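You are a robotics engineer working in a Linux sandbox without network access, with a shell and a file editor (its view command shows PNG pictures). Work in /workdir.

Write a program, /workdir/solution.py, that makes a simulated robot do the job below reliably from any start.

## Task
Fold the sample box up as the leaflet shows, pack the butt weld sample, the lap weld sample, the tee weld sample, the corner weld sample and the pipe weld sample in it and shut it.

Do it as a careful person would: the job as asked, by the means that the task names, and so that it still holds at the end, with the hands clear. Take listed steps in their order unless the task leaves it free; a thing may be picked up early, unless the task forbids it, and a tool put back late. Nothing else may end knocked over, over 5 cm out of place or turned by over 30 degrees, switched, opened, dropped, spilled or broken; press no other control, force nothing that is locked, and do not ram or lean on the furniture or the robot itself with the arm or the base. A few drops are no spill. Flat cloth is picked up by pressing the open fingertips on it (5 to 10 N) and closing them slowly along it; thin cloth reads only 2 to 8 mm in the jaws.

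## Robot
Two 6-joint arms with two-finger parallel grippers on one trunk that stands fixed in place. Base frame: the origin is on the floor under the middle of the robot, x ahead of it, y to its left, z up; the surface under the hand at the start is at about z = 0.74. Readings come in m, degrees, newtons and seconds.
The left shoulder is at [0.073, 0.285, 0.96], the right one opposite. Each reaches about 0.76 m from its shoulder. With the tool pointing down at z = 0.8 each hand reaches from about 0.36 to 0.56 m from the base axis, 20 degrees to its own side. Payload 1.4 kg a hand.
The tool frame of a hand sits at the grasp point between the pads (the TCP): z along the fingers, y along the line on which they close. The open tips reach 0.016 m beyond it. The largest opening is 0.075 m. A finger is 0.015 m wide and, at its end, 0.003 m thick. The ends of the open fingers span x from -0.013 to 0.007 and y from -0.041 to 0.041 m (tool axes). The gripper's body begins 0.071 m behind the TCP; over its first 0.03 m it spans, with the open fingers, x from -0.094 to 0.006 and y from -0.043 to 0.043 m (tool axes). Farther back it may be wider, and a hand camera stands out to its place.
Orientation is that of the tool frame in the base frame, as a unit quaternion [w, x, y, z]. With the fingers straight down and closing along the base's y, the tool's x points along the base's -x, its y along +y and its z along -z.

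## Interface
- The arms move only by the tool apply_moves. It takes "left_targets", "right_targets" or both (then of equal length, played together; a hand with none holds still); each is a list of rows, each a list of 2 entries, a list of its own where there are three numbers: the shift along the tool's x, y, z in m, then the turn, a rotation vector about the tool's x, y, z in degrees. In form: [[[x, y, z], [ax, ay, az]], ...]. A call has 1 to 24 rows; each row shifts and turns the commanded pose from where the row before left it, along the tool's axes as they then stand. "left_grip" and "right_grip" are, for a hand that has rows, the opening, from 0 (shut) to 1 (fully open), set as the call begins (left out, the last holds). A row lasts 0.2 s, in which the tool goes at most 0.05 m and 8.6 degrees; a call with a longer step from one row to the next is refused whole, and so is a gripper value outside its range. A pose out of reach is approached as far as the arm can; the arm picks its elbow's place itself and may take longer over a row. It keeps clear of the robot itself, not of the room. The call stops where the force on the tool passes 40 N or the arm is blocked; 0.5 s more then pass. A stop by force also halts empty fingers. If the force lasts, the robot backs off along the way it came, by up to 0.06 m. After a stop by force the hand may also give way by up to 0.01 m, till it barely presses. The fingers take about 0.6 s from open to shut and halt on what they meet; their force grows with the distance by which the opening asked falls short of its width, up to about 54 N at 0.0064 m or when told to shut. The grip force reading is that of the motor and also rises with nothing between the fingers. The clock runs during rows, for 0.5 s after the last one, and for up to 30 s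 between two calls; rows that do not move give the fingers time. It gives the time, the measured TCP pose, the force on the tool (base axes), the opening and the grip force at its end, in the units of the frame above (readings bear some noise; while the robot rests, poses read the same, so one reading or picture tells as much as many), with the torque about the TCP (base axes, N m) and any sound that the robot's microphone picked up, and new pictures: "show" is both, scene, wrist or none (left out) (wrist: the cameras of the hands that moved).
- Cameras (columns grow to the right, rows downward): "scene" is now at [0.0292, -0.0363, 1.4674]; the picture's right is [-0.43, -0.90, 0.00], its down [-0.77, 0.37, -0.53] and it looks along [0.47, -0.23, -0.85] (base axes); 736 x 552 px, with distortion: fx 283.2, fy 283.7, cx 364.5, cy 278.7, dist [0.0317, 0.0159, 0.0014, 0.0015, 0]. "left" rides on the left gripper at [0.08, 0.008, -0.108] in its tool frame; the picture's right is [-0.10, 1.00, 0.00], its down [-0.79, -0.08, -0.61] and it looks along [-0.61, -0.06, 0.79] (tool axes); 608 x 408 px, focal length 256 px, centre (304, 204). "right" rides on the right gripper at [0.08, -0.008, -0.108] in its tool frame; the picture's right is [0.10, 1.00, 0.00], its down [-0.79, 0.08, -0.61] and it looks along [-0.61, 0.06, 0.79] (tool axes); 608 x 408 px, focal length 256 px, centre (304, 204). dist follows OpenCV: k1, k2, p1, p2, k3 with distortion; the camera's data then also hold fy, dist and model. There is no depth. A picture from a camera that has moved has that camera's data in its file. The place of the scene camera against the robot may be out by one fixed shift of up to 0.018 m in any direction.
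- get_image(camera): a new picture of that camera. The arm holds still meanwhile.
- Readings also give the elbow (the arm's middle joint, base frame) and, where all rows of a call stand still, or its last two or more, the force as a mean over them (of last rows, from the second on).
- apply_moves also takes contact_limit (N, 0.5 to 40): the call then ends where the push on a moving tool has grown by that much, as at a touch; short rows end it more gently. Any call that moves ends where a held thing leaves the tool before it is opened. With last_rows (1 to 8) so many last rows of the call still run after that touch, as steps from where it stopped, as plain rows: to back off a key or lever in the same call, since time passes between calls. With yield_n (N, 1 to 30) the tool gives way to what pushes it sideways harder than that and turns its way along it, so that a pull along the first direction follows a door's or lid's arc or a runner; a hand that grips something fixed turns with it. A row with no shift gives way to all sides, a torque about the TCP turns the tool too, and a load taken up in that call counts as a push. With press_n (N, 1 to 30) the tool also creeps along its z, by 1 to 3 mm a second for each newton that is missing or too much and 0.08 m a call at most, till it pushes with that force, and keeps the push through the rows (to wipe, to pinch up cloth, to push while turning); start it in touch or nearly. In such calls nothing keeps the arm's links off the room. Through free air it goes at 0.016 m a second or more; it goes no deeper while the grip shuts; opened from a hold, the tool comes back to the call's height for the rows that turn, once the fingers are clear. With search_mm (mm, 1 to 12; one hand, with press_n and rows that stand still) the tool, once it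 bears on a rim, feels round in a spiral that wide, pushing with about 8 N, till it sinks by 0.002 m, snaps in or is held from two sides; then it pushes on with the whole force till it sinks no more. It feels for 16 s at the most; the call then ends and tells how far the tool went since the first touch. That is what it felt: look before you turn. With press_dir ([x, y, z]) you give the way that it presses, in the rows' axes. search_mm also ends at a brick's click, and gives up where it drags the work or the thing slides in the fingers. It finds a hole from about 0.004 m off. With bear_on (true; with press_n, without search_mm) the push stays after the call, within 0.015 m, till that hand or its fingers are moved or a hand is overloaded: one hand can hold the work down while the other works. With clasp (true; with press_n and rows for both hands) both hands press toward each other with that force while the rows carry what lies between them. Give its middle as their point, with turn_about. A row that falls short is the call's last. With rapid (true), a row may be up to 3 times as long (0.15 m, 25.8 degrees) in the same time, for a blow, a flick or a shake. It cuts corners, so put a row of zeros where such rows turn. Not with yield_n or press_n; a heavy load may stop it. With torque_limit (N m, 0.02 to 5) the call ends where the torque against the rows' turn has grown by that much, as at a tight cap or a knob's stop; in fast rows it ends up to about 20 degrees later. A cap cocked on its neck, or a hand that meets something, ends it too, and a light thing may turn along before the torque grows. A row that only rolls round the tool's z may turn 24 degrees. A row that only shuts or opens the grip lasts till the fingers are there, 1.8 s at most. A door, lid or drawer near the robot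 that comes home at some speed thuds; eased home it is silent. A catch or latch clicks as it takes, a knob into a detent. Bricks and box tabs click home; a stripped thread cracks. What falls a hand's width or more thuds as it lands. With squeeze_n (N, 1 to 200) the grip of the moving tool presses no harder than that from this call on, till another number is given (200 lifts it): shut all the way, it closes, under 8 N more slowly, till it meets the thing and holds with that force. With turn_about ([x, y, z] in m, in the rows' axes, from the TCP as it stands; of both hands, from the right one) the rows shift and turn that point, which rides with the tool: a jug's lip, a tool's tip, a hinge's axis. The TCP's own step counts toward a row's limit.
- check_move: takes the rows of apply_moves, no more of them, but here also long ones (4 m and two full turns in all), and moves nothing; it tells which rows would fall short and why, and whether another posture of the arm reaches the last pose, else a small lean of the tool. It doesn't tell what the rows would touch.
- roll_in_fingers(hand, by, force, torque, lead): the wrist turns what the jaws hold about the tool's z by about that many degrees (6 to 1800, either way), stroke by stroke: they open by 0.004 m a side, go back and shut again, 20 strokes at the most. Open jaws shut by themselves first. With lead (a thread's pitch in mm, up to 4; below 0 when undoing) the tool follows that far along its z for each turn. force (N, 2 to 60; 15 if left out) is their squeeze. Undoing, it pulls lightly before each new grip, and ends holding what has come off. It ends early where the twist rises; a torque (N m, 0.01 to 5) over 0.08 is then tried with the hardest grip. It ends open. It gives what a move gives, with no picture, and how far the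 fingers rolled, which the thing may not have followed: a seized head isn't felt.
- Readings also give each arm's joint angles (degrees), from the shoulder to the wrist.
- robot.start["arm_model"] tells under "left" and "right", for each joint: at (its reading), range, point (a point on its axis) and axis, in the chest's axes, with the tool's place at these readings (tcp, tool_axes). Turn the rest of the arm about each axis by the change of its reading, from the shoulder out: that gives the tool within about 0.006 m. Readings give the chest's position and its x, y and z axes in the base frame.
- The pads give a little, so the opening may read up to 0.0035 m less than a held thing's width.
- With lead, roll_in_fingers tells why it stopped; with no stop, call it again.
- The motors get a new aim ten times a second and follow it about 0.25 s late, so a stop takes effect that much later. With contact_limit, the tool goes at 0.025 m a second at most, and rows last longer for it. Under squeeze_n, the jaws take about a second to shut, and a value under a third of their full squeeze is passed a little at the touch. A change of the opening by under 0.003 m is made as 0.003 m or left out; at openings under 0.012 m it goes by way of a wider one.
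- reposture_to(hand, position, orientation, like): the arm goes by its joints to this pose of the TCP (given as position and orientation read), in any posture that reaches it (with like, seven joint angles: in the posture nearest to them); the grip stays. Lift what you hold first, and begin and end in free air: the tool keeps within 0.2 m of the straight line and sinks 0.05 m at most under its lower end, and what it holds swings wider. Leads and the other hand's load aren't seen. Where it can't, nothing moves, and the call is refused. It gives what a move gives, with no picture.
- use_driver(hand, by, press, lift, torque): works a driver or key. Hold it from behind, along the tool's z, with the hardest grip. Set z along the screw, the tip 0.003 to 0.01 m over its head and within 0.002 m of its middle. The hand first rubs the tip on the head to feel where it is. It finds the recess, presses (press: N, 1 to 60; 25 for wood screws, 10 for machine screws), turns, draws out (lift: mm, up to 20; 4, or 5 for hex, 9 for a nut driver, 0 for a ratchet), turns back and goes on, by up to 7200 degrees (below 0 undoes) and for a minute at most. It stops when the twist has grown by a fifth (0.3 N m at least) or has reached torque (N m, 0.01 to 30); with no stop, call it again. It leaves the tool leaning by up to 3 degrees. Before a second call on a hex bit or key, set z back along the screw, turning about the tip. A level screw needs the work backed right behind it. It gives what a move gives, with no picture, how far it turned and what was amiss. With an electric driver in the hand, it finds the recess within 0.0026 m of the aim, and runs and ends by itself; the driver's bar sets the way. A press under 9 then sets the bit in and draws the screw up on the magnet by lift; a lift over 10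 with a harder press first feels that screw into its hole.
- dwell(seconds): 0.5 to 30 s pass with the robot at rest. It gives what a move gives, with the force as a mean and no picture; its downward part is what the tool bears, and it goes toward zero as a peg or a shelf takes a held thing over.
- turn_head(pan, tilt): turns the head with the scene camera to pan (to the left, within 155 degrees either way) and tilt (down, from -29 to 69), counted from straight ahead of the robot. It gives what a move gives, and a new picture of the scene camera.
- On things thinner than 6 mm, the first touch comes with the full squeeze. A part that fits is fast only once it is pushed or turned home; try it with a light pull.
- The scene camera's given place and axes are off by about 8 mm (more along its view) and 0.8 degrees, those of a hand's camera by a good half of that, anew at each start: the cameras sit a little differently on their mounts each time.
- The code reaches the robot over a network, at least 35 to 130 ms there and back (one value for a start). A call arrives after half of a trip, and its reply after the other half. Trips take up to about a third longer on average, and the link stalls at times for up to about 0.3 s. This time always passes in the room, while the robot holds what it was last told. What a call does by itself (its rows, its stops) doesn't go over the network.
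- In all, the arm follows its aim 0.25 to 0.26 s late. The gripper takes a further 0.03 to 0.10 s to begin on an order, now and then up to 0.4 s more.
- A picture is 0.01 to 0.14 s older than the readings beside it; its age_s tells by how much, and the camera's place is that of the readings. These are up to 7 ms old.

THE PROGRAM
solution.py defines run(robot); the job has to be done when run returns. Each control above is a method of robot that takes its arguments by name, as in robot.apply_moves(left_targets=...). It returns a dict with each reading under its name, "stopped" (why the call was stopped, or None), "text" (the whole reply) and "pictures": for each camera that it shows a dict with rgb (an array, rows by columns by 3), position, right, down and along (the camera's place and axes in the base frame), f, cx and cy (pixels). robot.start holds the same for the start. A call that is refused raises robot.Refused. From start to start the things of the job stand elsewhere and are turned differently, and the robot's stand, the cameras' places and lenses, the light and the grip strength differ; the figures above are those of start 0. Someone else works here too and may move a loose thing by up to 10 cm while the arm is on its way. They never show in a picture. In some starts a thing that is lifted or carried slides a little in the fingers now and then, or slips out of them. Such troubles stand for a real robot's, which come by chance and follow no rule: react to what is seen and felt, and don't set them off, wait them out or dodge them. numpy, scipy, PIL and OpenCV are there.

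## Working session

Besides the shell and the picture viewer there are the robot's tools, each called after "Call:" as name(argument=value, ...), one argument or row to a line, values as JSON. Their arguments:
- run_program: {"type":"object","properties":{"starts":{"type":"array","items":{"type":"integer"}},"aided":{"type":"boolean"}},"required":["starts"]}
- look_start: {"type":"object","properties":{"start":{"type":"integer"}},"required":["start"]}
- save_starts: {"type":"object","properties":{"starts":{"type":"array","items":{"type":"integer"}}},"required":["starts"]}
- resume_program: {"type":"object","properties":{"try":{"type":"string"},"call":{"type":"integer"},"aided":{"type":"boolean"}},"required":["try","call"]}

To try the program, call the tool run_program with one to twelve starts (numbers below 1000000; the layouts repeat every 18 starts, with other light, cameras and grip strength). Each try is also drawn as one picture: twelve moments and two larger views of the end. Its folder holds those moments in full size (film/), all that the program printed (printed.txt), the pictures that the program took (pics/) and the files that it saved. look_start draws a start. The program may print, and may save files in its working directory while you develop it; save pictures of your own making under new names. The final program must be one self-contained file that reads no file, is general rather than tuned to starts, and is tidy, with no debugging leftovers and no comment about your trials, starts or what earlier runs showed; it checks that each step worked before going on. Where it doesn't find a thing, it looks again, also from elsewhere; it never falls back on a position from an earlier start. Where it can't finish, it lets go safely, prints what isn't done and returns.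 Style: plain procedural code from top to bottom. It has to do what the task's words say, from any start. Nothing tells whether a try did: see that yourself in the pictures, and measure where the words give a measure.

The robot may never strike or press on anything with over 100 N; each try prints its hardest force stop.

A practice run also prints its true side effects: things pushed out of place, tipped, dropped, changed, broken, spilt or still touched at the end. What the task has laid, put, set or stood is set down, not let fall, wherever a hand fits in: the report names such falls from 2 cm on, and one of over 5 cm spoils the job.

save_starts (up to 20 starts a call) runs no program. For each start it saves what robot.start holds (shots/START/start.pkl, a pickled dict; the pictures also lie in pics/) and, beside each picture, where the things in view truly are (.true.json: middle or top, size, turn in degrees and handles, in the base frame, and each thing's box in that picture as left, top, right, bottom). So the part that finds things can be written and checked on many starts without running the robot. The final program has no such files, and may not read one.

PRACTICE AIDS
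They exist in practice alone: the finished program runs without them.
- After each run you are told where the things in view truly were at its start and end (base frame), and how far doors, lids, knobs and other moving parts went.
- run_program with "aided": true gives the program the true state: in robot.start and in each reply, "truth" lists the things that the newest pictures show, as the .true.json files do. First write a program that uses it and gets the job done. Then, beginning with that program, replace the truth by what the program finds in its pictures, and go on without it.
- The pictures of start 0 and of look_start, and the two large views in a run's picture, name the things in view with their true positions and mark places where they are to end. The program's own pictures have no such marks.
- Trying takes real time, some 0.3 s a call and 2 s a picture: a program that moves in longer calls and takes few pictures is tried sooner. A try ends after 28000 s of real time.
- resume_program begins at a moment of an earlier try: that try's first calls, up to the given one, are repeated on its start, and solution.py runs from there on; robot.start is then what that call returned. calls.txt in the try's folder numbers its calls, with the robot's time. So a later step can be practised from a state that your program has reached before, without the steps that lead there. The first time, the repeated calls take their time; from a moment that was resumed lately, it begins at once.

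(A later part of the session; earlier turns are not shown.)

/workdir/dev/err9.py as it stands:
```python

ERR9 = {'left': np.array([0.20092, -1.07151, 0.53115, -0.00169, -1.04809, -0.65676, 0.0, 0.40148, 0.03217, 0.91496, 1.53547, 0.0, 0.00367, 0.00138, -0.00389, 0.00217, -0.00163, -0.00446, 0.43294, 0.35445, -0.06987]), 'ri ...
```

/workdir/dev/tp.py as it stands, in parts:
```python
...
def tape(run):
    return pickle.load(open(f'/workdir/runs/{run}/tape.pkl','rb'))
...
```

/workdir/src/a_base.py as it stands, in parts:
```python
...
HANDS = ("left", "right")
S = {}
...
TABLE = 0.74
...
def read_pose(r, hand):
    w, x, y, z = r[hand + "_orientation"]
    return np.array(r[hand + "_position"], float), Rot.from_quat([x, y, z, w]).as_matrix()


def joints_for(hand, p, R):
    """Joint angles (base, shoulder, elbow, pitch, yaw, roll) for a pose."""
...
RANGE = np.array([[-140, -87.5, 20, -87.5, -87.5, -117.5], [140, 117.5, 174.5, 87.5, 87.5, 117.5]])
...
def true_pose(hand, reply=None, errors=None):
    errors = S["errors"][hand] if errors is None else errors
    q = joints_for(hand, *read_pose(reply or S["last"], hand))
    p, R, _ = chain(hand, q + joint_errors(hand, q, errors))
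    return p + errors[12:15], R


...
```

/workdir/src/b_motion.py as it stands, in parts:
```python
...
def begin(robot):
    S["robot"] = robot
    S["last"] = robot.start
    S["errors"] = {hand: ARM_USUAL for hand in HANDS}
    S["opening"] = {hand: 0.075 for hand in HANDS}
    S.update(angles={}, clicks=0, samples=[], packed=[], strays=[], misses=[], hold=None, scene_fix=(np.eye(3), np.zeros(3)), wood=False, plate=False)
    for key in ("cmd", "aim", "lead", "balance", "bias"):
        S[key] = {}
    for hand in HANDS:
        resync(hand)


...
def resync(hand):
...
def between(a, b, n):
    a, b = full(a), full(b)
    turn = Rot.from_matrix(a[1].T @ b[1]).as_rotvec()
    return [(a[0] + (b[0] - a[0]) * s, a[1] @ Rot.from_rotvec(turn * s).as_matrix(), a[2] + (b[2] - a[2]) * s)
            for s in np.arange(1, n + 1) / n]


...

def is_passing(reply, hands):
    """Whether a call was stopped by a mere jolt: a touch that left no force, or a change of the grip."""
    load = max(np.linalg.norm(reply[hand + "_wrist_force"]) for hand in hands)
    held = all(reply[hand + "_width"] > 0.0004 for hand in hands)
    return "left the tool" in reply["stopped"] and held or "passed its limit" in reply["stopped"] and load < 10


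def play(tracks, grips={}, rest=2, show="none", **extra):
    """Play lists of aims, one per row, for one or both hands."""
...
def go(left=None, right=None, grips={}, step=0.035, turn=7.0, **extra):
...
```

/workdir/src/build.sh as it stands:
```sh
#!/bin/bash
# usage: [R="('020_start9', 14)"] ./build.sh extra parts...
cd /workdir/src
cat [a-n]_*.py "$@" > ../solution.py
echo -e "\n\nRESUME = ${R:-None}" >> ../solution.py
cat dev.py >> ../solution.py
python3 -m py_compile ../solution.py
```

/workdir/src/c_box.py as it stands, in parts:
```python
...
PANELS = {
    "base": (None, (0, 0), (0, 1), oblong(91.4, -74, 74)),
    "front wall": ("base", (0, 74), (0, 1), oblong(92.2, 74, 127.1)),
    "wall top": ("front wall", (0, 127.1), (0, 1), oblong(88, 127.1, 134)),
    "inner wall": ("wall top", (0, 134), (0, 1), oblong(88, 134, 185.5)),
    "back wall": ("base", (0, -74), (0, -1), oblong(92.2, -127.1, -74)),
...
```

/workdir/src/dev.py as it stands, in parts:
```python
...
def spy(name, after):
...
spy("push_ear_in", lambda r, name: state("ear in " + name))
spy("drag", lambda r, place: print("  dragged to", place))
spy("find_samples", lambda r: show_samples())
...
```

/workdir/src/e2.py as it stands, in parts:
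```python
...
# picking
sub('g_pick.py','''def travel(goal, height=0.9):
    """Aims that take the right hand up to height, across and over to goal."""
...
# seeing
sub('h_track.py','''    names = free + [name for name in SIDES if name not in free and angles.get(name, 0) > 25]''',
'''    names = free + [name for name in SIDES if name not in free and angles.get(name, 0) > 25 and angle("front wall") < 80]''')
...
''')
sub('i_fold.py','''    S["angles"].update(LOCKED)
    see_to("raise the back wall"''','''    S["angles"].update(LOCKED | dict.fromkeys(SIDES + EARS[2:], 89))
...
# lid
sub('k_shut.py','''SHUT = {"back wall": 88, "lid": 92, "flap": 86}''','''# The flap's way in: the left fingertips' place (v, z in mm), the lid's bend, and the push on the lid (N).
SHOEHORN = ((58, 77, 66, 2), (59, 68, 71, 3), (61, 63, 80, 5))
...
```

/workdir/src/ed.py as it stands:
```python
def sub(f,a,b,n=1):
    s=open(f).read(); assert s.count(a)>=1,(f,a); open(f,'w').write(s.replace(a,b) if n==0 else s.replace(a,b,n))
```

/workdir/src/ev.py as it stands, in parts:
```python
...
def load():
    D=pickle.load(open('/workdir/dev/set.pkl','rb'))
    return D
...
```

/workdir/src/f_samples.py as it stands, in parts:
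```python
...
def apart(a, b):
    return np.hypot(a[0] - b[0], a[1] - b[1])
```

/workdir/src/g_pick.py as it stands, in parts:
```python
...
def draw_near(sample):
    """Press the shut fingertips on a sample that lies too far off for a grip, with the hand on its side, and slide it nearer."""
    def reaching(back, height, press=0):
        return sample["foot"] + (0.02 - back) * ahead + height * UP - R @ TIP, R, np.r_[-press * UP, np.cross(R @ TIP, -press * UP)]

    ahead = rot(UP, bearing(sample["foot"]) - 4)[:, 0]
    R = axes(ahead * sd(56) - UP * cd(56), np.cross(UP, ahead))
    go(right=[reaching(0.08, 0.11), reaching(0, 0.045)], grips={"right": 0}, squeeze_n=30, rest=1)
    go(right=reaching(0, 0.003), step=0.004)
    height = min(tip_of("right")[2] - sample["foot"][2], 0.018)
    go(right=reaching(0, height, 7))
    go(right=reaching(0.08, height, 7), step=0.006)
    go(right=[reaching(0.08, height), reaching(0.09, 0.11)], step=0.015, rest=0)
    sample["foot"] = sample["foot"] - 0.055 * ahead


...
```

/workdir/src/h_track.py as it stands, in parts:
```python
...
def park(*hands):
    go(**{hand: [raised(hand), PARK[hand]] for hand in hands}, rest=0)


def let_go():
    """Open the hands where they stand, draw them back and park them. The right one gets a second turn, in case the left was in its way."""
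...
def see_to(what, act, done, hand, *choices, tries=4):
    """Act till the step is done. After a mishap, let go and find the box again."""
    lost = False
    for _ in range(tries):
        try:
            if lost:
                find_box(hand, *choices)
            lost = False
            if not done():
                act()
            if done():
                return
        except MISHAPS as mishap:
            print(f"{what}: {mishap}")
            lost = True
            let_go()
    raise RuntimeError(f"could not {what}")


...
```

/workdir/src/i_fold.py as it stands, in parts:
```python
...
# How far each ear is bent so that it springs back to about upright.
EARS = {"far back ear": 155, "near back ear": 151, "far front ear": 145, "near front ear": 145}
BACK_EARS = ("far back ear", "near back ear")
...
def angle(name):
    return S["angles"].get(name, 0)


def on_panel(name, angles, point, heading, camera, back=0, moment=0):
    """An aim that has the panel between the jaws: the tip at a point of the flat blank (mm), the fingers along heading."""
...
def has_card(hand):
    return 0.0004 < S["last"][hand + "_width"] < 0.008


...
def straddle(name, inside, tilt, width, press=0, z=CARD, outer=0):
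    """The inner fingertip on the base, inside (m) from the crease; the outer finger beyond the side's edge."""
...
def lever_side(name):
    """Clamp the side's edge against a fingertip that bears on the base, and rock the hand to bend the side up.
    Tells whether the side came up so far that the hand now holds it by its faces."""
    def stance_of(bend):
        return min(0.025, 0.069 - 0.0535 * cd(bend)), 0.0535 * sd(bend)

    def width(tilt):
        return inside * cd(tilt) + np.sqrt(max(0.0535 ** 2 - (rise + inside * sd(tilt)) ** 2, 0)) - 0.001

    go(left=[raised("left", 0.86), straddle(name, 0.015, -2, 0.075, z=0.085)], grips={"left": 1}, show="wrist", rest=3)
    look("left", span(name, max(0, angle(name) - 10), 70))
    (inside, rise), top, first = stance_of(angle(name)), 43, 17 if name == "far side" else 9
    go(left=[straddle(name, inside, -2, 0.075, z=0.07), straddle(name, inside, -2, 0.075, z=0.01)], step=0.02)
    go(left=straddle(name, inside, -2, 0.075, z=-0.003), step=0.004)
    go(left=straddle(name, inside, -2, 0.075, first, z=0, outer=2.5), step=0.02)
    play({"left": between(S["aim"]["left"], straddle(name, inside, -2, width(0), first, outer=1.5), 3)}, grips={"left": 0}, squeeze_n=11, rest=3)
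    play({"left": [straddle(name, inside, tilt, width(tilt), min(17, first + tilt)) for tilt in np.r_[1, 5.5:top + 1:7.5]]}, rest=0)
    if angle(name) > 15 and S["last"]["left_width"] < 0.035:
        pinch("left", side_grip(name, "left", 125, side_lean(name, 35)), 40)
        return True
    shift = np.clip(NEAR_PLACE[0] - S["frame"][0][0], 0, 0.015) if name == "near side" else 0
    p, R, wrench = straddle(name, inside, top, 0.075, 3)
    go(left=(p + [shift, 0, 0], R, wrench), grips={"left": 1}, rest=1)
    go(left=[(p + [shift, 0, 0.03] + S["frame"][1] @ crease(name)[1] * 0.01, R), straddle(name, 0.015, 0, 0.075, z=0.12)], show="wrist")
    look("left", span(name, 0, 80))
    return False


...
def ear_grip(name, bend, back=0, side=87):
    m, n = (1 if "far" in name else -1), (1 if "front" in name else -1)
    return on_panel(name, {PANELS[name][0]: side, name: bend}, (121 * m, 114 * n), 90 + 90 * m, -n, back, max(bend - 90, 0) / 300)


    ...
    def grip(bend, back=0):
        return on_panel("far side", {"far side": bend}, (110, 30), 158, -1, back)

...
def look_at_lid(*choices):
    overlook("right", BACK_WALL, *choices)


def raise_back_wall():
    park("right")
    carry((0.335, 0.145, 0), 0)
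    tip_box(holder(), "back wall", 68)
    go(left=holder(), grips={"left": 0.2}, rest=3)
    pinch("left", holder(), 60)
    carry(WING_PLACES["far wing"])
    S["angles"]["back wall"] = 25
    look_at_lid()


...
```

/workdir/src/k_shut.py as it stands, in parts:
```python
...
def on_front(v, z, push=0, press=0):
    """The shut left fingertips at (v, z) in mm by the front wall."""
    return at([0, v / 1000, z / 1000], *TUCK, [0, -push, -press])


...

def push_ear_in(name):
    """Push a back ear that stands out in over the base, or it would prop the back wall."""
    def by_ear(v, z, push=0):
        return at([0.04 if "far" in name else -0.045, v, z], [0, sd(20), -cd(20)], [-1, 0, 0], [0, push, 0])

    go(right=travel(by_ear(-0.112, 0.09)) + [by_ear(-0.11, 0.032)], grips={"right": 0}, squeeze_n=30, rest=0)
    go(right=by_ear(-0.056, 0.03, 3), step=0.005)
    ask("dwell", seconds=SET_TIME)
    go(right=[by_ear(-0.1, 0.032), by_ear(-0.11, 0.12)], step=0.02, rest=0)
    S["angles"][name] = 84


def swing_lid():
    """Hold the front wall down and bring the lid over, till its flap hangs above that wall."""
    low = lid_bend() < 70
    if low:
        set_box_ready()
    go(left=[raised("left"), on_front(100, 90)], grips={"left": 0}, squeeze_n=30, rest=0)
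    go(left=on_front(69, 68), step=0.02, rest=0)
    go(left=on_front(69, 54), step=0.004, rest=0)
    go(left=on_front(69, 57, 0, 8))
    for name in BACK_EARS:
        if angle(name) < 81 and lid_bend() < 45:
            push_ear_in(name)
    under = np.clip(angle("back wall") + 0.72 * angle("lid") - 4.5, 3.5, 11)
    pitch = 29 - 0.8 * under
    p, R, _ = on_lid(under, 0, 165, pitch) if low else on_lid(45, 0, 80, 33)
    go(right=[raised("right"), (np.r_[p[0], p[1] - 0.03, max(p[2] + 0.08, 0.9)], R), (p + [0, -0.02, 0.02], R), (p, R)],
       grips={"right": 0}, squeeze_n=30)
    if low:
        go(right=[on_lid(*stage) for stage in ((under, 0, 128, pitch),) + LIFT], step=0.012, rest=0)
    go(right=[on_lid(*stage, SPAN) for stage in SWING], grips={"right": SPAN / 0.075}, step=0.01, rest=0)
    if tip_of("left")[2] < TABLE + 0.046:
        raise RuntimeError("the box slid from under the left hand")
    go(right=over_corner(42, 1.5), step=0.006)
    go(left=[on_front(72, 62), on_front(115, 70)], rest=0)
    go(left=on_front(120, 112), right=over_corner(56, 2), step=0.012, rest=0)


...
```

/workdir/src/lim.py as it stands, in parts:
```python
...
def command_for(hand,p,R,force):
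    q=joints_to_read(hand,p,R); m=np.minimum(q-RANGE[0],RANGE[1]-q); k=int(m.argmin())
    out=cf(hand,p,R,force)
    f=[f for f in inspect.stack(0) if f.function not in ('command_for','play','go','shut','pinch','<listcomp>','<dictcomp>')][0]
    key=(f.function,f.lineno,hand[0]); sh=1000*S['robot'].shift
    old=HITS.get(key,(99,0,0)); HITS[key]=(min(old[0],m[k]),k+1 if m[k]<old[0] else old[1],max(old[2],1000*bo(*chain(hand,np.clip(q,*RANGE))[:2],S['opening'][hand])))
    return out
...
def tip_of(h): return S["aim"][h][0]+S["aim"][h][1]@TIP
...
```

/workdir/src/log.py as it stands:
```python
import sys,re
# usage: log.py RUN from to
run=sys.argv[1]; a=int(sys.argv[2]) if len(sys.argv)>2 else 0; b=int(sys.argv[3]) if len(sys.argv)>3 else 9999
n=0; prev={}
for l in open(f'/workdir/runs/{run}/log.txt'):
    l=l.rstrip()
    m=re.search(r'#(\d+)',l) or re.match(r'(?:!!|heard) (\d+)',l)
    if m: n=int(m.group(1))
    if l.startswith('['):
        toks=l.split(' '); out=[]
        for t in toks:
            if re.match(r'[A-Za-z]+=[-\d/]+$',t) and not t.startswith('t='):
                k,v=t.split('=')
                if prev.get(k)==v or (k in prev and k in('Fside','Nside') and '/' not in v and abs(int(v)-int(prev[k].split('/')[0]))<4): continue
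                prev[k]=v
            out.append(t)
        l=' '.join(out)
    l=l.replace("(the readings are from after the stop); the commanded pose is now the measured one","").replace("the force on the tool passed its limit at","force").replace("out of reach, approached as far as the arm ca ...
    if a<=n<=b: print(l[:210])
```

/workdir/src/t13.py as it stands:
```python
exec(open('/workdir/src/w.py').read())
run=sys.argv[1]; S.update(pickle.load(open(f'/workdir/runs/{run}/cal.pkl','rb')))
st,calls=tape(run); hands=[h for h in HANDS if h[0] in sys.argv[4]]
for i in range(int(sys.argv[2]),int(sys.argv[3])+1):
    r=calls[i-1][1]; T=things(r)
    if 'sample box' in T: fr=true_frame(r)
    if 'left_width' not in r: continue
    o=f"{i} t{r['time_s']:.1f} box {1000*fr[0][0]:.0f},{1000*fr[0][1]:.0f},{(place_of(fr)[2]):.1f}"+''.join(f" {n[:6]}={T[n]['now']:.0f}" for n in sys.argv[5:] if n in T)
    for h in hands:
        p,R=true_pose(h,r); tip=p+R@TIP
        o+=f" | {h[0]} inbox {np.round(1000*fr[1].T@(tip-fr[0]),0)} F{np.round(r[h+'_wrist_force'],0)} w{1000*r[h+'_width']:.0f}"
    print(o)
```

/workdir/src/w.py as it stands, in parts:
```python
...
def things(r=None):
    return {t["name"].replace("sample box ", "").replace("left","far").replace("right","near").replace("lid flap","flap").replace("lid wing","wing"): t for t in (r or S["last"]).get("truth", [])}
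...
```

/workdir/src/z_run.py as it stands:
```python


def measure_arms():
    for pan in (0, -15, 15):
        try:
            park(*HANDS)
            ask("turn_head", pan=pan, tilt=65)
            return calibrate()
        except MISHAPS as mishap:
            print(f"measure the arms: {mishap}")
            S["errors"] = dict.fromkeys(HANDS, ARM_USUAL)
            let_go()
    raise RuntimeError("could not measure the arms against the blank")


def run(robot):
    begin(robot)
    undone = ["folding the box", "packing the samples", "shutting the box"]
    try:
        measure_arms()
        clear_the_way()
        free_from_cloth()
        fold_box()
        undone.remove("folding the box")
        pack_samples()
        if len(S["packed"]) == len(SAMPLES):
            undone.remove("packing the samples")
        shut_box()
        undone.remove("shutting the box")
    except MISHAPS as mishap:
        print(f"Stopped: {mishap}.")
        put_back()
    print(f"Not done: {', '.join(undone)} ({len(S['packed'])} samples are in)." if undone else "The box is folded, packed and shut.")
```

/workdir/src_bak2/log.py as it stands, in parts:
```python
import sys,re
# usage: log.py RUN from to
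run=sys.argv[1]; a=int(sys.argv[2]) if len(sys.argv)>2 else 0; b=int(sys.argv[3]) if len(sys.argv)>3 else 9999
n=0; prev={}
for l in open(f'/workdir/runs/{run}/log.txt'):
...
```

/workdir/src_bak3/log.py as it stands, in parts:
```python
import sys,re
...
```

```bash
cd /workdir/src; cat moved.py; python3 - <<'EOF'
exec(open('/workdir/src/w.py').read())
for run,ks in (('066_start48',(250,252,260)),('066_start41',(72,)),('066_start43',(82,)),('066_start39',(318,)),('066_start47',(44,)),('066_start38',(312,))):
    st,calls=tape(run)
    for k in ks: print(run,k,calls[k-1][1]['stopped'])
EOF
```

```text
exec(open('/workdir/src/w.py').read())
for d in sorted(glob.glob('/workdir/runs/'+sys.argv[1]+'*')):
    run=os.path.basename(d); st,c=tape(run); last={}; out=''
    for i,(n,r) in enumerate([('s',st)]+c):
        if not isinstance(r,dict): continue
        for k,t in things(r).items():
            if k.endswith('weld sample') or k=='sample box':
                p=np.array(t['centre'])
                if k in last and np.linalg.norm(p-last[k][0])>0.02 and 'right_position' in r:
                    near=min(np.linalg.norm(np.array(q[h+'_position'])-x) for h in HANDS for q,x in ((r,p),(last[k][2],last[k][0])))
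                    if near>(0.04 if k!='sample box' else 0.2): out+=f" {k[:6]} #{last[k][1]}-{i} t={r['time_s']:.0f} {last[k][0]}->{p} (hand {near:.2f})"
                if 'right_position' in r: last[k]=(p,i,r)
    print(run,out)
066_start48 250 stopped in row 6 (left hand): the force on the tool passed its limit at 45 N (the readings are from after the stop); the commanded pose is now the measured one
066_start48 252 stopped in row 1 (left hand): the force on the tool passed its limit at 53 N (the readings are from after the stop); the commanded pose is now the measured one
066_start48 260 stopped in row 18 (left hand): the force on the tool passed its limit at 42 N (the readings are from after the stop); the commanded pose is now the measured one
066_start41 72 stopped in row 7 (left hand): the force on the tool passed its limit at 40 N (the readings are from after the stop); the commanded pose is now the measured one
066_start43 82 stopped in row 2 (left hand): the force on the tool passed its limit at 40 N (the readings are from after the stop); the commanded pose is now the measured one
066_start39 318 stopped in row 2 (right hand): the force on the tool passed its limit at 40 N (the readings are from after the stop); the commanded pose is now the measured one
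066_start47 44 stopped in row 2 (right hand): the force on the tool passed its limit at 40 N (the readings are from after the stop); the commanded pose is now the measured one
066_start38 312 stopped in row 5 (right hand): the arm was blocked (hand on something outside); the commanded pose is now the measured one
```

```bash
cd /workdir/src; python3 moved.py 06 | cut -c1-330 | grep "#"; python3 t13.py 066_start41 69 76 l "far side" | cut -c1-200; python3 t13.py 066_start43 79 86 l "far side" | cut -c1-200; python3 log.py 066_start41 | sed -n 8,22p | cut -c1-150
```

```text
061_start1  lap we #258-259 t=655 [ 0.341 -0.248  0.748]->[ 0.359 -0.229  0.748] (hand 0.14) corner #258-259 t=655 [ 0.27  -0.305  0.752]->[ 0.307 -0.259  0.752] (hand 0.15)
062_start15  sample #347-348 t=860 [0.345 0.133 0.741]->[0.325 0.325 0.741] (hand 0.22) tee we #347-348 t=860 [0.393 0.104 0.755]->[0.363 0.284 0.755] (hand 0.23) corner #347-348 t=860 [0.306 0.164 0.755]->[0.296 0.366 0.755] (hand 0.20) pipe w #347-348 t=860 [0.387 0.159 0.755]->[0.373 0.338 0.755] (hand 0.22)
062_start8  butt w #406-407 t=1018 [0.41  0.102 0.768]->[0.408 0.149 0.751] (hand 0.12) lap we #406-407 t=1018 [0.355 0.133 0.763]->[0.353 0.185 0.751] (hand 0.10) tee we #406-407 t=1018 [0.306 0.1   0.772]->[0.302 0.15  0.755] (hand 0.12) corner #406-407 t=1018 [0.292 0.153 0.763]->[0.291 0.206 0.755] (hand 0.10) pipe w #406-40
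063_start21  butt w #347-348 t=880 [0.288 0.164 0.751]->[0.289 0.207 0.751] (hand 0.06) lap we #347-348 t=880 [0.287 0.095 0.761]->[0.292 0.138 0.761] (hand 0.10) corner #347-348 t=880 [0.395 0.1   0.755]->[0.4   0.15  0.755] (hand 0.11) pipe w #347-348 t=880 [0.397 0.155 0.755]->[0.398 0.205 0.755] (hand 0.07) butt w #348-349 t
69 t196.8 box 314,138,-1.0 far si=11 | l inbox [103.   5.   2.] F[ 1. -0.  6.] w75
70 t199.0 box 314,138,-1.0 far si=11 | l inbox [102.   4.  -1.] F[ 2. -1. 24.] w75
71 t200.8 box 314,138,-1.0 far si=13 | l inbox [99.  4.  1.] F[ 2. -1. 17.] w65
72 t202.9 box 304,136,-1.0 far si=20 | l inbox [101.   8.  19.] F[ 0. -0.  1.] w50
73 t203.7 box 304,136,0.0 far si=20 | l inbox [100.   6.  19.] F[0. 0. 1.] w50
74 t204.7 box 303,136,0.0 far si=20 | l inbox [91.  5. 16.] F[ 3. -0. 15.] w50
75 t206.3 box 303,136,0.0 far si=20 | l inbox [106.   6.  31.] F[1. 1. 2.] w74
76 t208.9 box 302,136,0.0 far si=20 | l inbox [114.   8. 114.] F[-2.  1. -1.] w74
79 t225.8 box 310,136,0.0 far si=25 | l inbox [97.  4. -1.] F[ 1. -1. 24.] w75
80 t227.7 box 308,136,0.0 far si=30 | l inbox [99.  3.  1.] F[ 0. -1. 16.] w54
81 t230.3 box 299,137,0.0 far si=80 | l inbox [90.  4. 17.] F[ 0. -0. 17.] w38
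82 t231.2 box 298,137,0.0 far si=38 | l inbox [102.   4.  31.] F[ 2. -0. -0.] w72
83 t232.6 box 298,136,0.0 far si=38 | l inbox [98.  2. 25.] F[0. 1. 1.] w50
84 t234.3 box 297,136,0.0 far si=38 | l inbox [105.   4.  31.] F[1. 1. 4.] w74
85 t236.9 box 297,136,0.0 far si=38 | l inbox [109.   7. 104.] F[-1.  2. -1.] w75
86 t239.6 box 297,136,0.0 far si=38 | l inbox [94.  8. 67.] F[ 1. -0.  1.] w75
[l ok 350/0.90] #66 t=190 box=(301,140,0.3) err=(-13,2,1.3) Fside=13
[l ok 316/0.80] #67 t=192 box=(303,139,0.2) err=(-11,1,1.2)
!! 72 stopped in row 7 (left hand): force 40 N  []
[l ok 353/0.88] #76 t=209 box=(289,138,0.5) err=(-13,2,0.5) Fside=20
[l ok 318/0.79] #77 t=212 box=(290,135,0.4) err=(-12,-1,0.4)
fold the far side: the fingers missed the card
[l ok 275/0.79] #93 t=241 box=(274,136,-0.6) err=(-12,0,0.4) Fside=13
[l ok 378/0.98] #103 t=262 box=(303,142,0.2) err=(-12,3,0.2)
  dragged to [0.303 0.14  0.   ]
[l ok 316/0.81] #104 t=265 box=(303,141,0.4) err=(-12,2,0.4)
[l ok 331/0.85] #111 t=280 box=(290,141,0.3) err=(-13,3,0.3) Fside=25
[l ok 304/0.77] #112 t=282 box=(291,138,0.1) err=(-12,-0,0.1)
[l ok 279/0.79] #119 t=297 box=(276,139,-0.1) err=(-13,2,0.9) Fside=35
[l ok 355/0.92] #129 t=319 box=(302,142,0.3) err=(-12,2,0.3)
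  dragged to [0.303 0.14  0.   ]
```

```bash
cd /workdir/src; python3 log.py 066_start53 | grep -B3 -A2 "missed" | cut -c1-170; python3 log.py 066_start41 | grep -B4 -A2 "ear: the fingers missed" | cut -c1-170;  python3 log.py 066_start38 | grep -v "^\[" | cut -c1-210 | tail -26; python3 log.py 066_start36 | grep -v "^\[" | cut -c1-210 | tail -30
```

```text
[l ok 185/0.58] #145 t=370 box=(334,134,-0.1) err=(2,1,-0.1)
[l ok 175/0.62] #154 t=397 box=(359,141,-4.8) err=(4,3,0.2) Fbe=80
[l ok 267/0.63] #162 t=420 box=(361,141,-5.6) err=(6,3,-0.6) Nside=79/82 Nbe=1/88
fold the near back ear: the fingers missed the card
[l ok 298/0.71] #176 t=448 box=(360,140,-4.9) err=(5,2,0.1) Nbe=86
[l ok 208/0.62] #186 t=469 box=(337,136,-1.0) err=(2,2,0.0)
[r ok 115/0.53] #180 t=436 box=(337,134,-0.4) err=(-10,-0,0.5) Nside=82
[l ok 244/0.69] #184 t=448 box=(335,135,-0.5) err=(-12,1,0.4)
[l ok 190/0.69] #193 t=475 box=(361,142,-5.7) err=(-12,3,0.6) Ffe=0/-4 Fbe=79
[l ok 324/0.78] #202 t=499 box=(361,142,-5.7) err=(-12,3,0.6) Nbe=86
fold the far front ear: the fingers missed the card
[l ok 179/0.73] #217 t=527 box=(360,141,-5.1) err=(-13,0,0.9)
[l ok 279/0.79] #227 t=547 box=(335,137,-0.5) err=(-13,3,0.5)
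  dragged to [0.303 0.14  0.   ]
heard 183 click, click
  pick #253 pipe(390,-356,0,y0,q0.88)~2 {'heading': 350.0, 'tilt': 20.0, 'width': 0.0332}
  down #259 [0.395 0.151 0.743] 88 20
  contents 1 []
  pick #266 butt(434,-430,0,y144,q0.69)~12 {'heading': 324.0, 'tilt': 20.0, 'width': 0.0278}
  down #273 [0.293 0.155 0.743] 88 18
  contents 2 []
  pick #283 lap(664,-441,3,y54,q0.75)~19 {'heading': 324.0, 'tilt': 35.0, 'width': 0.0478}
  down #290 [0.384 0.095 0.743] 88 23
  contents 3 []
  pick #299 corner(438,-565,3,y0,q0.66)~37 {'heading': 270.0, 'tilt': 45.0, 'width': 0.0042}
  down #306 [0.294 0.099 0.743] 88 28
  contents 4 []
!! 312 stopped in row 5 (right hand): the arm was blocked (hand on something outside) []
pack a sample: stopped in row 5 (right hand): the arm was blocked (hand on something outside)
  contents 4 []
  samples edge -0.579 tee(722,-466,0,y72,q0.84)~8
!! 328 stopped in row 5 (right hand): the arm was blocked (hand on something outside) []
pack a sample: stopped in row 5 (right hand): the arm was blocked (hand on something outside)
  contents 4 []
  samples edge -0.579 tee(699,-460,0,y72,q0.84)~8
  pick #346 tee(709,-469,0,y72,q1.01)~14 {'heading': 342.0, 'tilt': 45.0, 'width': 0.0492}
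  down #353 [0.339 0.146 0.743] 92 28
  contents 5 []
The box is folded, packed and shut.
fold the far side: the fingers missed the card
  dragged to [0.303 0.14  0.   ]
!! 122 stopped in row 1 (left hand): the held thing left the tool []
heard 241 click, click
  pick #311 pipe(525,-520,10,y0,q0.77)~4 {'heading': 340.0, 'tilt': 20.0, 'width': 0.033}
  down #318 [0.394 0.153 0.743] 88 20
  contents 1 []
  pick #325 corner(612,-418,0,y144,q0.90)~5 {'heading': 324.0, 'tilt': 20.0, 'width': 0.0272}
!! 326 None ["right hand OOR: row 4 (row 4: the arm can't take that pose from this posture; short by 0.024 m and 1.0 degrees)"]
pack a sample: a pose was out of reach
  down #331 [ 0.612 -0.418  0.74 ] 324 20
  contents 1 []
  samples edge -0.678 lap(326,-567,0,y60,q0.98)~6 butt(711,-473,0,y48,q0.93)~16 tee(298,-445,0,y36,q0.86)~6 corner(610,-414,0,y144,q0.76)~10
  pick #349 corner(616,-420,0,y144,q0.89)~9 {'heading': 324.0, 'tilt': 20.0, 'width': 0.0045}
  down #356 [0.297 0.157 0.743] 88 18
  contents 2 []
  pick #363 tee(305,-438,0,y36,q0.92)~10 {'heading': 36.0, 'tilt': 20.0, 'width': 0.0352}
  down #370 [0.391 0.097 0.743] 88 18
  contents 3 []
  pick #377 lap(324,-572,0,y60,q1.03)~6 {'heading': 240.0, 'tilt': 20.0, 'width': 0.0358}
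  down #384 [0.294 0.101 0.743] 88 18
  contents 4 []
!! 389 stopped in row 5 (right hand): the arm was blocked (hand on something outside) []
pack a sample: stopped in row 5 (right hand): the arm was blocked (hand on something outside)
  contents 4 []
  samples edge -0.678 butt(696,-468,0,y54,q0.94)~13
  pick #407 butt(701,-477,0,y54,q0.96)~4 {'heading': 324.0, 'tilt': 45.0, 'width': 0.0493}
  down #414 [0.345 0.153 0.743] 88 28
  contents 5 []
The box is folded, packed and shut.
```

```bash
cd /workdir/src; cat t24.py; python3 t24.py 066_start38 307 314 tee | cut -c1-220;  python3 t24.py 066_start36 385 390 butt | cut -c1-220; python3 t24.py 066_start36 324 327 corner | cut -c1-220; python3 - <<'EOF'
exec(open('/workdir/src/w.py').read())
st,calls=tape('066_start38'); print(calls[311][1]['text'][:900])
st,calls=tape('066_start36'); print(calls[325][1]['text'][:1200])
EOF
```

```text
exec(open('/workdir/src/w.py').read())
run=sys.argv[1]; S.update(pickle.load(open(f'/workdir/runs/{run}/cal.pkl','rb')))
st,calls=tape(run)
for i in range(int(sys.argv[2]),int(sys.argv[3])+1):
    r=calls[i-1][1]
    if not isinstance(r,dict) or 'right_width' not in r: continue
    p,R=true_pose('right',r); T=[t for t in r.get('truth',[]) if sys.argv[4] in t['name']]
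    print(i,list(r.get('pictures') or ''),np.round(1000*(p+R@TIP)),'head %.0f tilt %.0f'%(np.degrees(np.arctan2(-R[1,0],-R[0,0])),np.degrees(np.arccos(-R[2,2]))),'w%.1f'%(1000*r['right_width']),'F',np.round(r['right_wrist_force']),[(np.round(1000*np.array(t['centre'])),t.get('tilt')) for t in T])
307 ['right'] [342.  78. 874.] head 91 tilt 23 w15.2 F [-1. -2. -1.] [(array([ 752., -475.,  752.]), 0)]
308 [] [ 690. -462.  806.] head -15 tilt 43 w74.4 F [ 0.  0. -0.] [(array([ 752., -475.,  752.]), 0)]
309 ['right'] [ 692. -462.  808.] head -15 tilt 44 w74.4 F [-1.  0.  1.] [(array([ 752., -475.,  752.]), 0)]
310 [] [ 771. -485.  789.] head -108 tilt 57 w0.0 F [-4.  1.  1.] [(array([ 752., -475.,  752.]), 0)]
311 [] [ 772. -485.  748.] head -109 tilt 56 w0.0 F [-4.  2.  1.] [(array([ 752., -475.,  752.]), 0)]
312 [] [ 772. -487.  747.] head -108 tilt 57 w0.0 F [-1.  0.  2.] [(array([ 752., -475.,  752.]), 0)]
313 [] [ 779. -489.  759.] head -108 tilt 59 w21.8 F [ 0. -0.  1.] [(array([ 752., -475.,  752.]), 0)]
314 [] [ 735. -473.  790.] head -108 tilt 57 w22.0 F [ 2. -1. -0.] [(array([ 729., -468.,  752.]), 0)]
385 ['right'] [343.  76. 868.] head 90 tilt 22 w46.7 F [2. 2. 0.] [(array([ 723., -484.,  748.]), 0)]
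386 ['right'] [ 673. -452.  808.] head -32 tilt 44 w74.6 F [ 0.  1. -1.] [(array([ 723., -484.,  748.]), 0)]
387 [] [ 740. -489.  787.] head -109 tilt 56 w0.0 F [-3.  2.  1.] [(array([ 723., -484.,  748.]), 0)]
388 [] [ 739. -488.  746.] head -109 tilt 56 w0.0 F [-3.  2.  1.] [(array([ 723., -484.,  748.]), 0)]
389 [] [ 739. -488.  746.] head -109 tilt 56 w0.0 F [ 0. -0.  1.] [(array([ 723., -484.,  748.]), 0)]
390 [] [ 745. -491.  756.] head -110 tilt 59 w21.8 F [ 0. -0.  0.] [(array([ 723., -484.,  748.]), 0)]
324 [] [ 610. -418.  739.] head -36 tilt 20 w27.2 F [ 2. -1.  2.] [(array([ 612., -420.,  752.]), 0)]
325 [] [ 606. -417.  752.] head -36 tilt 18 w27.2 F [ 1.  0. -2.] [(array([ 607., -419.,  764.]), 2)]
326 [] [ 601. -416.  835.] head -36 tilt 18 w27.2 F [-0. -1. -2.] [(array([ 600., -417.,  846.]), 2)]
327 [] [ 607. -418.  874.] head -37 tilt 23 w27.2 F [ 0. -0. -0.] [(array([ 606., -420.,  887.]), 3)]
time_s: 813.6
left_position: [0.2751, 0.368, 0.9507]
left_orientation: [-0.023, -0.019, 1.0, -0.007]
left_wrist_force: [-0.4, -0.1, 1.3]
left_mean force: [-0.22, 0.1, -0.09]
left_torque: [-0.02, -0.02, -0.01]
left_width: 0.026
left_finger_force: 0.2
left_joint angles: [-15.1, 2.1, 0.0, 109.6, 70.9, 89.8, -13.1]
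left_elbow: [0.0889, 0.3081, 1.2239]
right_position: [0.7627, -0.4832, 0.7721]
right_orientation: [0.393, 0.714, 0.497, 0.298]
right_wrist_force: [-1.2, 0.3, 2.2]
right_mean force: [0.15, -0.67, 8.47]
right_torque: [-0.05, 0.09, -0.02]
right_width: 0.0
right_finger_force: 35.1
right_joint angles: [-18.1, 84.4, 0.0, 40.8, -4.3, 89.9, 92.3]
right_elbow: [0.3291, -0.3881, 0.9859]
right joints allow a turn about the tool's z of: [20.0, -50.0]
chest position: [-0.0001, -0.0001, 0.96]
chest axes: [[1.0, 0.0, 0.0], [0.0, 1.0, 0.0], [0.0, 0.0, 1.0]]
head pan, tilt: [0.0, 65.0]
stops so fa
time_s: 792.2
left_position: [0.2792, 0.3597, 0.9503]
left_orientation: [-0.016, -0.001, 1.0, -0.018]
left_wrist_force: [-1.5, -0.3, 1.0]
left_torque: [0.0, 0.02, 0.01]
left_width: 0.0262
left_finger_force: 0.1
left_joint angles: [-13.8, 2.1, 0.0, 109.6, 70.5, 88.4, -13.7]
left_elbow: [0.089, 0.307, 1.2238]
right_position: [0.5968, -0.4162, 0.8554]
right_orientation: [0.154, 0.298, 0.94, -0.057]
right_wrist_force: [-0.1, -1.0, -1.8]
right_torque: [0.02, -0.03, -0.04]
right_width: 0.0272
right_finger_force: 42.1
right_joint angles: [-11.5, 71.9, 0.0, 19.1, 71.9, 98.2, 22.4]
right_elbow: [0.3261, -0.354, 1.042]
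right hand out of reach, approached as far as the arm can: row 4 (row 4: the arm can't take that pose from this posture; short by 0.024 m and 1.0 degrees)
right joints allow a turn about the tool's z of: [10.0, 0.0]
chest position: [-0.0001, -0.0003, 0.96]
chest axes: [[1.0, 0.0, 0.0], [0.0, 1.0, 0.0], [0.0, 0.0, 1.0]]
head pan, tilt: [-0.1, 65.0]
```

```bash
cd /workdir/src; python3 - <<'EOF'
exec(open('/workdir/src/w.py').read())
run='066_start36'
st,calls=tape(run); S.update(pickle.load(open(f'/workdir/runs/{run}/cal.pkl','rb')))
S['last']=calls[324][1]
for k in ("cmd", "aim", "lead", "balance", "bias"): S[k]={}
S['opening']={'right':0.03}
resync('right')
p,R,_=S['aim']['right']
for aim in between((p,R),(np.r_[p[:2],0.895],R),5):
    c=command_for('right',*aim); print(np.round(aim[0],3),np.round(c[0],3),np.round(joints_for('right',*c),1))
print(np.round(joints_for('right',*read_pose(calls[325][1],'right')),1), np.round(S['errors']['right'][:6],1))
print([j['range'] for j in st['arm_model']['right']['joints']] if 'joints' in st['arm_model']['right'] else st['arm_model']['right'])
EOF
grep -n "RANGE" *.py | grep -v "^t\|^x\|^lim\|^e[0-9]"; sed -n 322,327p ../runs/066_start36/calls.txt | cut -c1-900
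```

```text
[ 0.602 -0.414  0.793] [ 0.607 -0.419  0.812] [-11.5  69.7  33.5  57.9  -8.2  22.4]
[ 0.602 -0.414  0.818] [ 0.605 -0.418  0.838] [-11.5  69.7  27.8  63.6  -8.2  22.4]
[ 0.602 -0.414  0.844] [ 0.598 -0.417  0.844] [-11.5  72.8  20.   70.5  -8.2  22.4]
[ 0.602 -0.414  0.869] [ 0.594 -0.416  0.887] [-11.5  68.   20.   73.2  -8.2  22.4]
[ 0.602 -0.414  0.895] [ 0.586 -0.415  0.908] [-11.5  65.4  20.   75.8  -8.2  22.4]
[-11.4  73.3  16.4  73.3  -8.3  22.5] [-0.1 -1.3  2.  -0.4  0.1  0.6]
{'at': [-26.07, 7.05, 0.0, 103.66, 69.08, 90.16, -25.78], 'range': [[-148.0, 173.0], [-88.0, 118.0], [0.0, 0.0], [2.0, 175.0], [-88.0, 88.0], [2.0, 178.0], [-118.0, 118.0]], 'point': [[0.06, -0.3, -0.0409], [0.078, -0.3088, 0.0], [0.078, -0.3088, 0.0], [0.1071, -0.323, 0.262], [0.332, -0.433, 0.2315], [0.3677, -0.4505, 0.1577], [0.3323, -0.4333, 0.1222]], 'axis': [[0.0, 0.0, 1.0], [0.4394, 0.8983, 0.0], [0.0, 0.0, 0.0], [0.4394, 0.8983, 0.0], [0.4394, 0.8983, 0.0], [-0.8983, 0.4394, -0.0037], [0.0021, -0.0042, -1.0]], 'slides': [False, False, False, False, False, False, False], 'tcp': [0.2886, -0.4336, -0.0089], 'tool_axes': [[-1.0, 0.0049, -0.0021], [0.0049, 1.0, -0.0042], [0.0021, -0.0042, -1.0]]}
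a_base.py:75:RANGE = np.array([[-140, -87.5, 20, -87.5, -87.5, -117.5], [140, 117.5, 174.5, 87.5, 87.5, 117.5]])
a_base.py:146:    return min((q - RANGE[0]).min(), (RANGE[1] - q).min())
b_motion.py:83:    q += max(0, RANGE[0, 2] - q[2]) * np.array([0, -0.5, 1, -0.5, 0, 0])  # too far off: fall short, but not lower
b_motion.py:84:    p, R, _ = chain(hand, np.clip(q, *RANGE))
322 784.7 s apply_moves
323 787.6 s apply_moves
324 789.2 s apply_moves
325 790.7 s apply_moves
326 792.2 s apply_moves
327 793.9 s apply_moves
```

```bash
cd /workdir/src; python3 moved.py 05 | cut -c1-260 | grep "#" | head -30
```

```text
055_start9  corner #354-355 t=886 [0.288 0.171 0.755]->[0.289 0.199 0.755] (hand 0.08) pipe w #354-355 t=886 [0.293 0.114 0.755]->[0.293 0.141 0.755] (hand 0.12) butt w #340-356 t=888 [0.337 0.125 0.751]->[0.341 0.164 0.751] (hand 0.08) lap we #340-356 t=888 [
```

```bash
cd /workdir/src; cat > t46.py <<'EOF'
exec(open('/workdir/src/w.py').read())
for d in sorted(sum([glob.glob(f'/workdir/runs/{a}*_start*') for a in sys.argv[1:]],[])):
    run=os.path.basename(d)
    try: st,c=tape(run)
    except Exception: continue
    last=None; out=''
    for i,(n,r) in enumerate(c,1):
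        if not isinstance(r,dict) or 'left_width' not in r: continue
        T=things(r)
        if 'sample box' not in T: continue
        p=np.array(T['sample box']['centre'])
        free=all(r[h+'_width']>0.012 and np.linalg.norm(r[h+'_wrist_force'])<8 for h in HANDS)
        if last and free and last[2] and last[1]==i-1 and apart(p,last[0])>0.02: out+=f" #{i} {np.round(1000*(p-last[0])[:2])} zl{r['left_position'][2]:.2f} zr{r['right_position'][2]:.2f};"
        last=(p,i,free)
    if out: print(run,out[:200],flush=True)
EOF
timeout 550 python3 t46.py 06 058 059
```

```text
059_start10  #41 [-4. 28.] zl0.76 zr0.95;
059_start8  #86 [-18. -19.] zl0.76 zr0.95;
061_start0  #293 [20. -2.] zl0.86 zr0.78; #323 [21. -2.] zl0.86 zr0.79;
061_start15  #210 [  3. -26.] zl0.79 zr0.95;
061_start2  #203 [  2. -29.] zl0.78 zr0.93;
062_start15  #348 [-20. 192.] zl0.95 zr0.89;
063_start0  #304 [21.  8.] zl0.88 zr0.95;
064_start10  #301 [  7. -36.] zl0.78 zr0.93; #393 [-70. 114.] zl0.87 zr0.95; #394 [  4. -90.] zl0.90 zr0.95; #395 [-13.  54.] zl0.92 zr0.95; #396 [ 49. -20.] zl0.90 zr0.95;
066_start48  #250 [ 34. -40.] zl0.80 zr0.95;
```

```bash
cd /workdir/src; cat > /tmp/e3.py <<'EOF'
import sys; sys.path.insert(0,'/workdir/src')
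from ed import sub
# 1
sub('i_fold.py','''    return on_panel(name, {PANELS[name][0]: side, name: bend}, (121 * m, 114 * n), 90''','''    spot = (126, -117) if name == "far back ear" else (121 * m, 114 * n)  # any deeper, the inner finger would meet the side
    return on_panel(name, {PANELS[name][0]: side, name: bend}, spot, 90''')
sub('i_fold.py','"far back ear": 155, "near back ear": 151','"far back ear": 149, "near back ear": 149')
# 2
sub('h_track.py','''    for _ in range(tries):
        try:
            if lost:''','''    for S["attempt"] in range(tries):
        try:
            if lost:''')
sub('i_fold.py','''    go(left=[straddle(name, inside, -2, 0.075, z=0.07), straddle(name, inside, -2, 0.075, z=0.01)], step=0.02)
    go(left=straddle(name, inside, -2, 0.075, z=-0.003), step=0.004)
    go(left=straddle(name, inside, -2, 0.075, first, z=0, outer=2.5), step=0.02)
    play({"left": between(S["aim"]["left"], straddle(name, inside, -2, width(0), first, outer=1.5), 3)}''','''    dip = -2 - (angle(name) < 10) * 1.7 * (S["attempt"] // 2 % 3)  # the outer finger goes lower where it has missed the edge
    go(left=[straddle(name, inside, dip, 0.075, z=0.07), straddle(name, inside, dip, 0.075, z=0.01)], step=0.02)
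    go(left=straddle(name, inside, dip, 0.075, z=-0.003), step=0.004)
    go(left=straddle(name, inside, dip, 0.075, first, z=0, outer=2.5), step=0.02)
    play({"left": between(S["aim"]["left"], straddle(name, inside, dip, width(0), first, outer=1.5), 3)}''')
# 3
sub('b_motion.py','''def is_passing(reply, hands):
    """Whether a call was stopped by a mere jolt: a touch that left no force, or a change of the grip."""
    load = max(np.linalg.norm(reply[hand + "_wrist_force"]) for hand in hands)
    held = all(reply[hand + "_width"] > 0.0004 for hand in hands)
    return "left the tool" in reply["stopped"] and held or "passed its limit" in reply["stopped"] and load < 10
''','''def is_passing(reply, hands):
    """Whether a call was stopped by a mere jolt: a touch just at the limit that left no force, or a change of the grip."""
    load = max(np.linalg.norm(reply[hand + "_wrist_force"]) for hand in hands)
    held = all(reply[hand + "_width"] > 0.0004 for hand in hands)
    return "left the tool" in reply["stopped"] and held or bool(re.search("limit at 4[01] N", reply["stopped"])) and load < 10
''')
# 4
sub('i_fold.py','''def raise_back_wall():
    park("right")
''','''def raise_back_wall():
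    if has_card("left"):
        let_go()
        look_at_lid()
    park("right")
''')
# 6
sub('g_pick.py','''    """Press the shut fingertips on a sample that lies too far off for a grip, with the hand on its side, and slide it nearer."""''','''    """Set the shut fingertips on or behind a sample that lies too far off for a grip, with the hand on its side, and slide it nearer."""''')
sub('g_pick.py','''    go(right=reaching(0, height, 7))
    go(right=reaching(0.08, height, 7), step=0.006)
''','''    press = 7 if height > 0.011 else 0
    go(right=reaching(0, height, press))
    go(right=reaching(0.08, height, press), step=0.006)
''')
# 7
sub('b_motion.py','q += max(0, RANGE[0, 2] - q[2]) * np','q += max(0, RANGE[0, 2] + 4 - q[2]) * np')
# 8
sub('k_shut.py','''    go(left=on_front(69, 57, 0, 8))
''','''    go(left=on_front(69, 57, 0, 8))
    check_front_hold()
''')
sub('k_shut.py','''    if tip_of("left")[2] < TABLE + 0.046:
        raise RuntimeError("the box slid from under the left hand")
''','''    check_front_hold()
''')
sub('k_shut.py','''def push_ear_in(name):''','''def check_front_hold():
    if not 0.047 < tip_of("left")[2] - TABLE < 0.066:
        raise RuntimeError("the left hand is off the front wall")


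def push_ear_in(name):''')
sub('dev.py','spy("drag",','''spy("pinch", lambda r, hand, aim, squeeze: print(f"  pinch #{S['robot'].n} {sys._getframe(2).f_code.co_name} short {1000 * (aim[0] - true_pose(hand)[0]) @ aim[1][:, 2]:.0f}"))
spy("drag",''')
EOF
python3 /tmp/e3.py; cat > x7.py <<'EOF'


_lever = lever_side


def lever_side(name):
    if name == "near side":
        S["attempt"] += 2
    return _lever(name)


def raise_front_wall():
    raise SystemError("end of test")
EOF
python3 lim.py all | grep j; grep -n "^96 \|^97 " ../runs/066_start37/calls.txt
```

```text
96:96 258.4 s apply_moves
97:97 261.3 s apply_movesTraceback (most recent call last):
  File "/workdir/src/lim.py", line 34, in <module>
    if __name__=='__main__' and len(sys.argv)>1 and sys.argv[1]=='all': all_steps()
                                                                        ~~~~~~~~~^^
  File "/workdir/src/lim.py", line 21, in all_steps
    r=fresh(FLAT_PLACE,{}); fold_far_side(); flush('far')
                            ~~~~~~~~~~~~~^^
  File "/workdir/src/i_fold.py", line 118, in fold_far_side
    if not lever_side(name):
           ~~~~~~~~~~^^^^^^
  File "/workdir/src/i_fold.py", line 68, in lever_side
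    dip = -2 - (angle(name) < 10) * 1.7 * (S["attempt"] // 2 % 3)  # the outer finger goes lower where it has missed the edge
                                           ~^^^^^^^^^^^
KeyError: 'attempt'
```

```bash
cd /workdir/src; python3 - <<'EOF'
import sys; sys.path.insert(0,'/workdir/src')
from ed import sub
sub('h_track.py','''    for S["attempt"] in range(tries):
''','''    for attempt in range(tries):
        S["attempt"] = attempt
''')
sub('b_motion.py','angles={}, clicks=0,','angles={}, attempt=0, clicks=0,')
EOF
python3 lim.py all | grep j; R="('066_start37',96)" ./build.sh z_run.py x7.py
```

```text
raise front raise_front_wall:192l j4 3 sh0; overlook:17l j4 -1 sh0
```

Call:
resume_program(
  try="066_start37",
  call=96,
  aided=true,
)

```text
start 37: the program ran to its end; ended at 572 s after 118 calls; force stops 0; side effects: none; picture: runs/067_start37/film.png
truly, at the start (base frame, m): sample box middle [0.29, 0.193, 0.741], turned 170.0 degrees; butt weld sample middle [0.601, -0.318, 0.754], turned -21.0 degrees; sample box inside top [0.29, 0.191, 0.743], turned 170.0 degrees; lap weld sample middle [0.341, -0.248, 0.748], turned 13.0 degrees; tee weld sample middle [0.567, -0.23, 0.762], turned 55.0 degrees; corner weld sample middle [0.27, -0.306, 0.752], turned 3.0 degrees; pipe weld sample middle [0.478, -0.154, 0.752], turned 86.0 degrees; sample box lid middle [0.256, 0.0, 0.741], turned to -0.0 degrees (shut 90.0, open 0.0); sample box back wall middle [0.273, 0.094, 0.741], turned to -0.0 degrees (shut 90.0, open 0.0); sample box left lid wing middle [0.361, -0.022, 0.741], turned to 0.0 degrees (shut 90.0, open 0.0); sample box left back ear middle [0.389, 0.074, 0.741], turned to 0.0 degrees (shut 90.0, open 0.0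); sample box lid flap middle [0.24, -0.09, 0.741], turned to 0.0 degrees (shut 90.0, open 0.0); sample box left side middle [0.407, 0.172, 0.741], turned to -0.0 degrees (shut 90.0, open 0.0); sample box right side middle [0.174, 0.214, 0.741], turned to -0.0 degrees (shut 90.0, open 0.0); locking pin middle [0.488, 0.225, 0.769], turned 0.0 degrees; sample box front wall middle [0.308, 0.292, 0.741], turned to -0.0 degrees (shut 90.0, open 0.0)
truly, at the end (base frame, m): sample box middle [0.336, 0.129, 0.742], turned 179.0 degrees; butt weld sample middle [0.601, -0.318, 0.754], turned -21.0 degrees; sample box inside top [0.336, 0.128, 0.743], turned 179.0 degrees; lap weld sample middle [0.341, -0.248, 0.748], turned 13.0 degrees; tee weld sample middle [0.567, -0.23, 0.762], turned 55.0 degrees; corner weld sample middle [0.27, -0.306, 0.752], turned 3.0 degrees; pipe weld sample middle [0.488, -0.179, 0.752], turned 86.0 degrees; sample box right front ear middle [0.27, 0.204, 0.772], turned to 83.7 degrees (shut 90.0, open 0.0); sample box right side middle [0.241, 0.13, 0.768], turned to 82.6 degrees (shut 90.0, open 0.0); sample box front wall middle [0.337, 0.23, 0.742], turned to 0.7 degrees (shut 90.0, open 0.0); sample box wall top middle [0.337, 0.26, 0.742], turned to 0.1 degrees (shut 90.0, open 0.0); sample box left front ear middle [0.401, 0.203, 0.771], turned to 84.1 degrees (shut 90.0, open 0.0); sample box inner wall middle [0.337, 0.289, 0.742], turned to 0.0 degrees (shut 90.0, open 0.0); sample box right back ear middle [0.269, 0.058, 0.772], turned to 86.7 degrees (shut 90.0, open 0.0); sample box left side middle [0.429, 0.129, 0.768], turned to 84.7 degrees (shut 90.0, open 0.0); sample box left back ear middle [0.4, 0.056, 0.771], turned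 to 86.1 degrees (shut 90.0, open 0.0)
truly, parts that move: sample box lid turns from 90 (shut) to 0 (open) degrees: -0 at the start, -0.1 to 0.9 on the way, 0.8 at the end; sample box back wall turns from 90 (shut) to 0 (open) degrees: -0 at the start, -1.1 to 2.3 on the way, -0.3 at the end; sample box left lid wing turns from 90 (shut) to 0 (open) degrees: 0 at the start, 0 to 1.2 on the way, 1.1 at the end; sample box left back ear turns from 90 (shut) to 0 (open) degrees: 0 at the start, -19.9 to 148.6 on the way, 86.1 at the end; sample box lid flap turns from 90 (shut) to 0 (open) degrees: 0 at the start, 0 to 1.2 on the way, 1.2 at the end; sample box left side turns from 90 (shut) to 0 (open) degrees: -0 at the start, -0 to 145 on the way, 84.7 at the end; sample box right side turns from 90 (shut) to 0 (open) degrees: -0 at the start, -0 to 140.8 on the way, 82.6 at the end; sample box front wall turns from 90 (shut) to 0 (open) degrees: -0 at the start, -0.3 to 1.2 on the way, 0.7 at the end
SystemError: end of test
```

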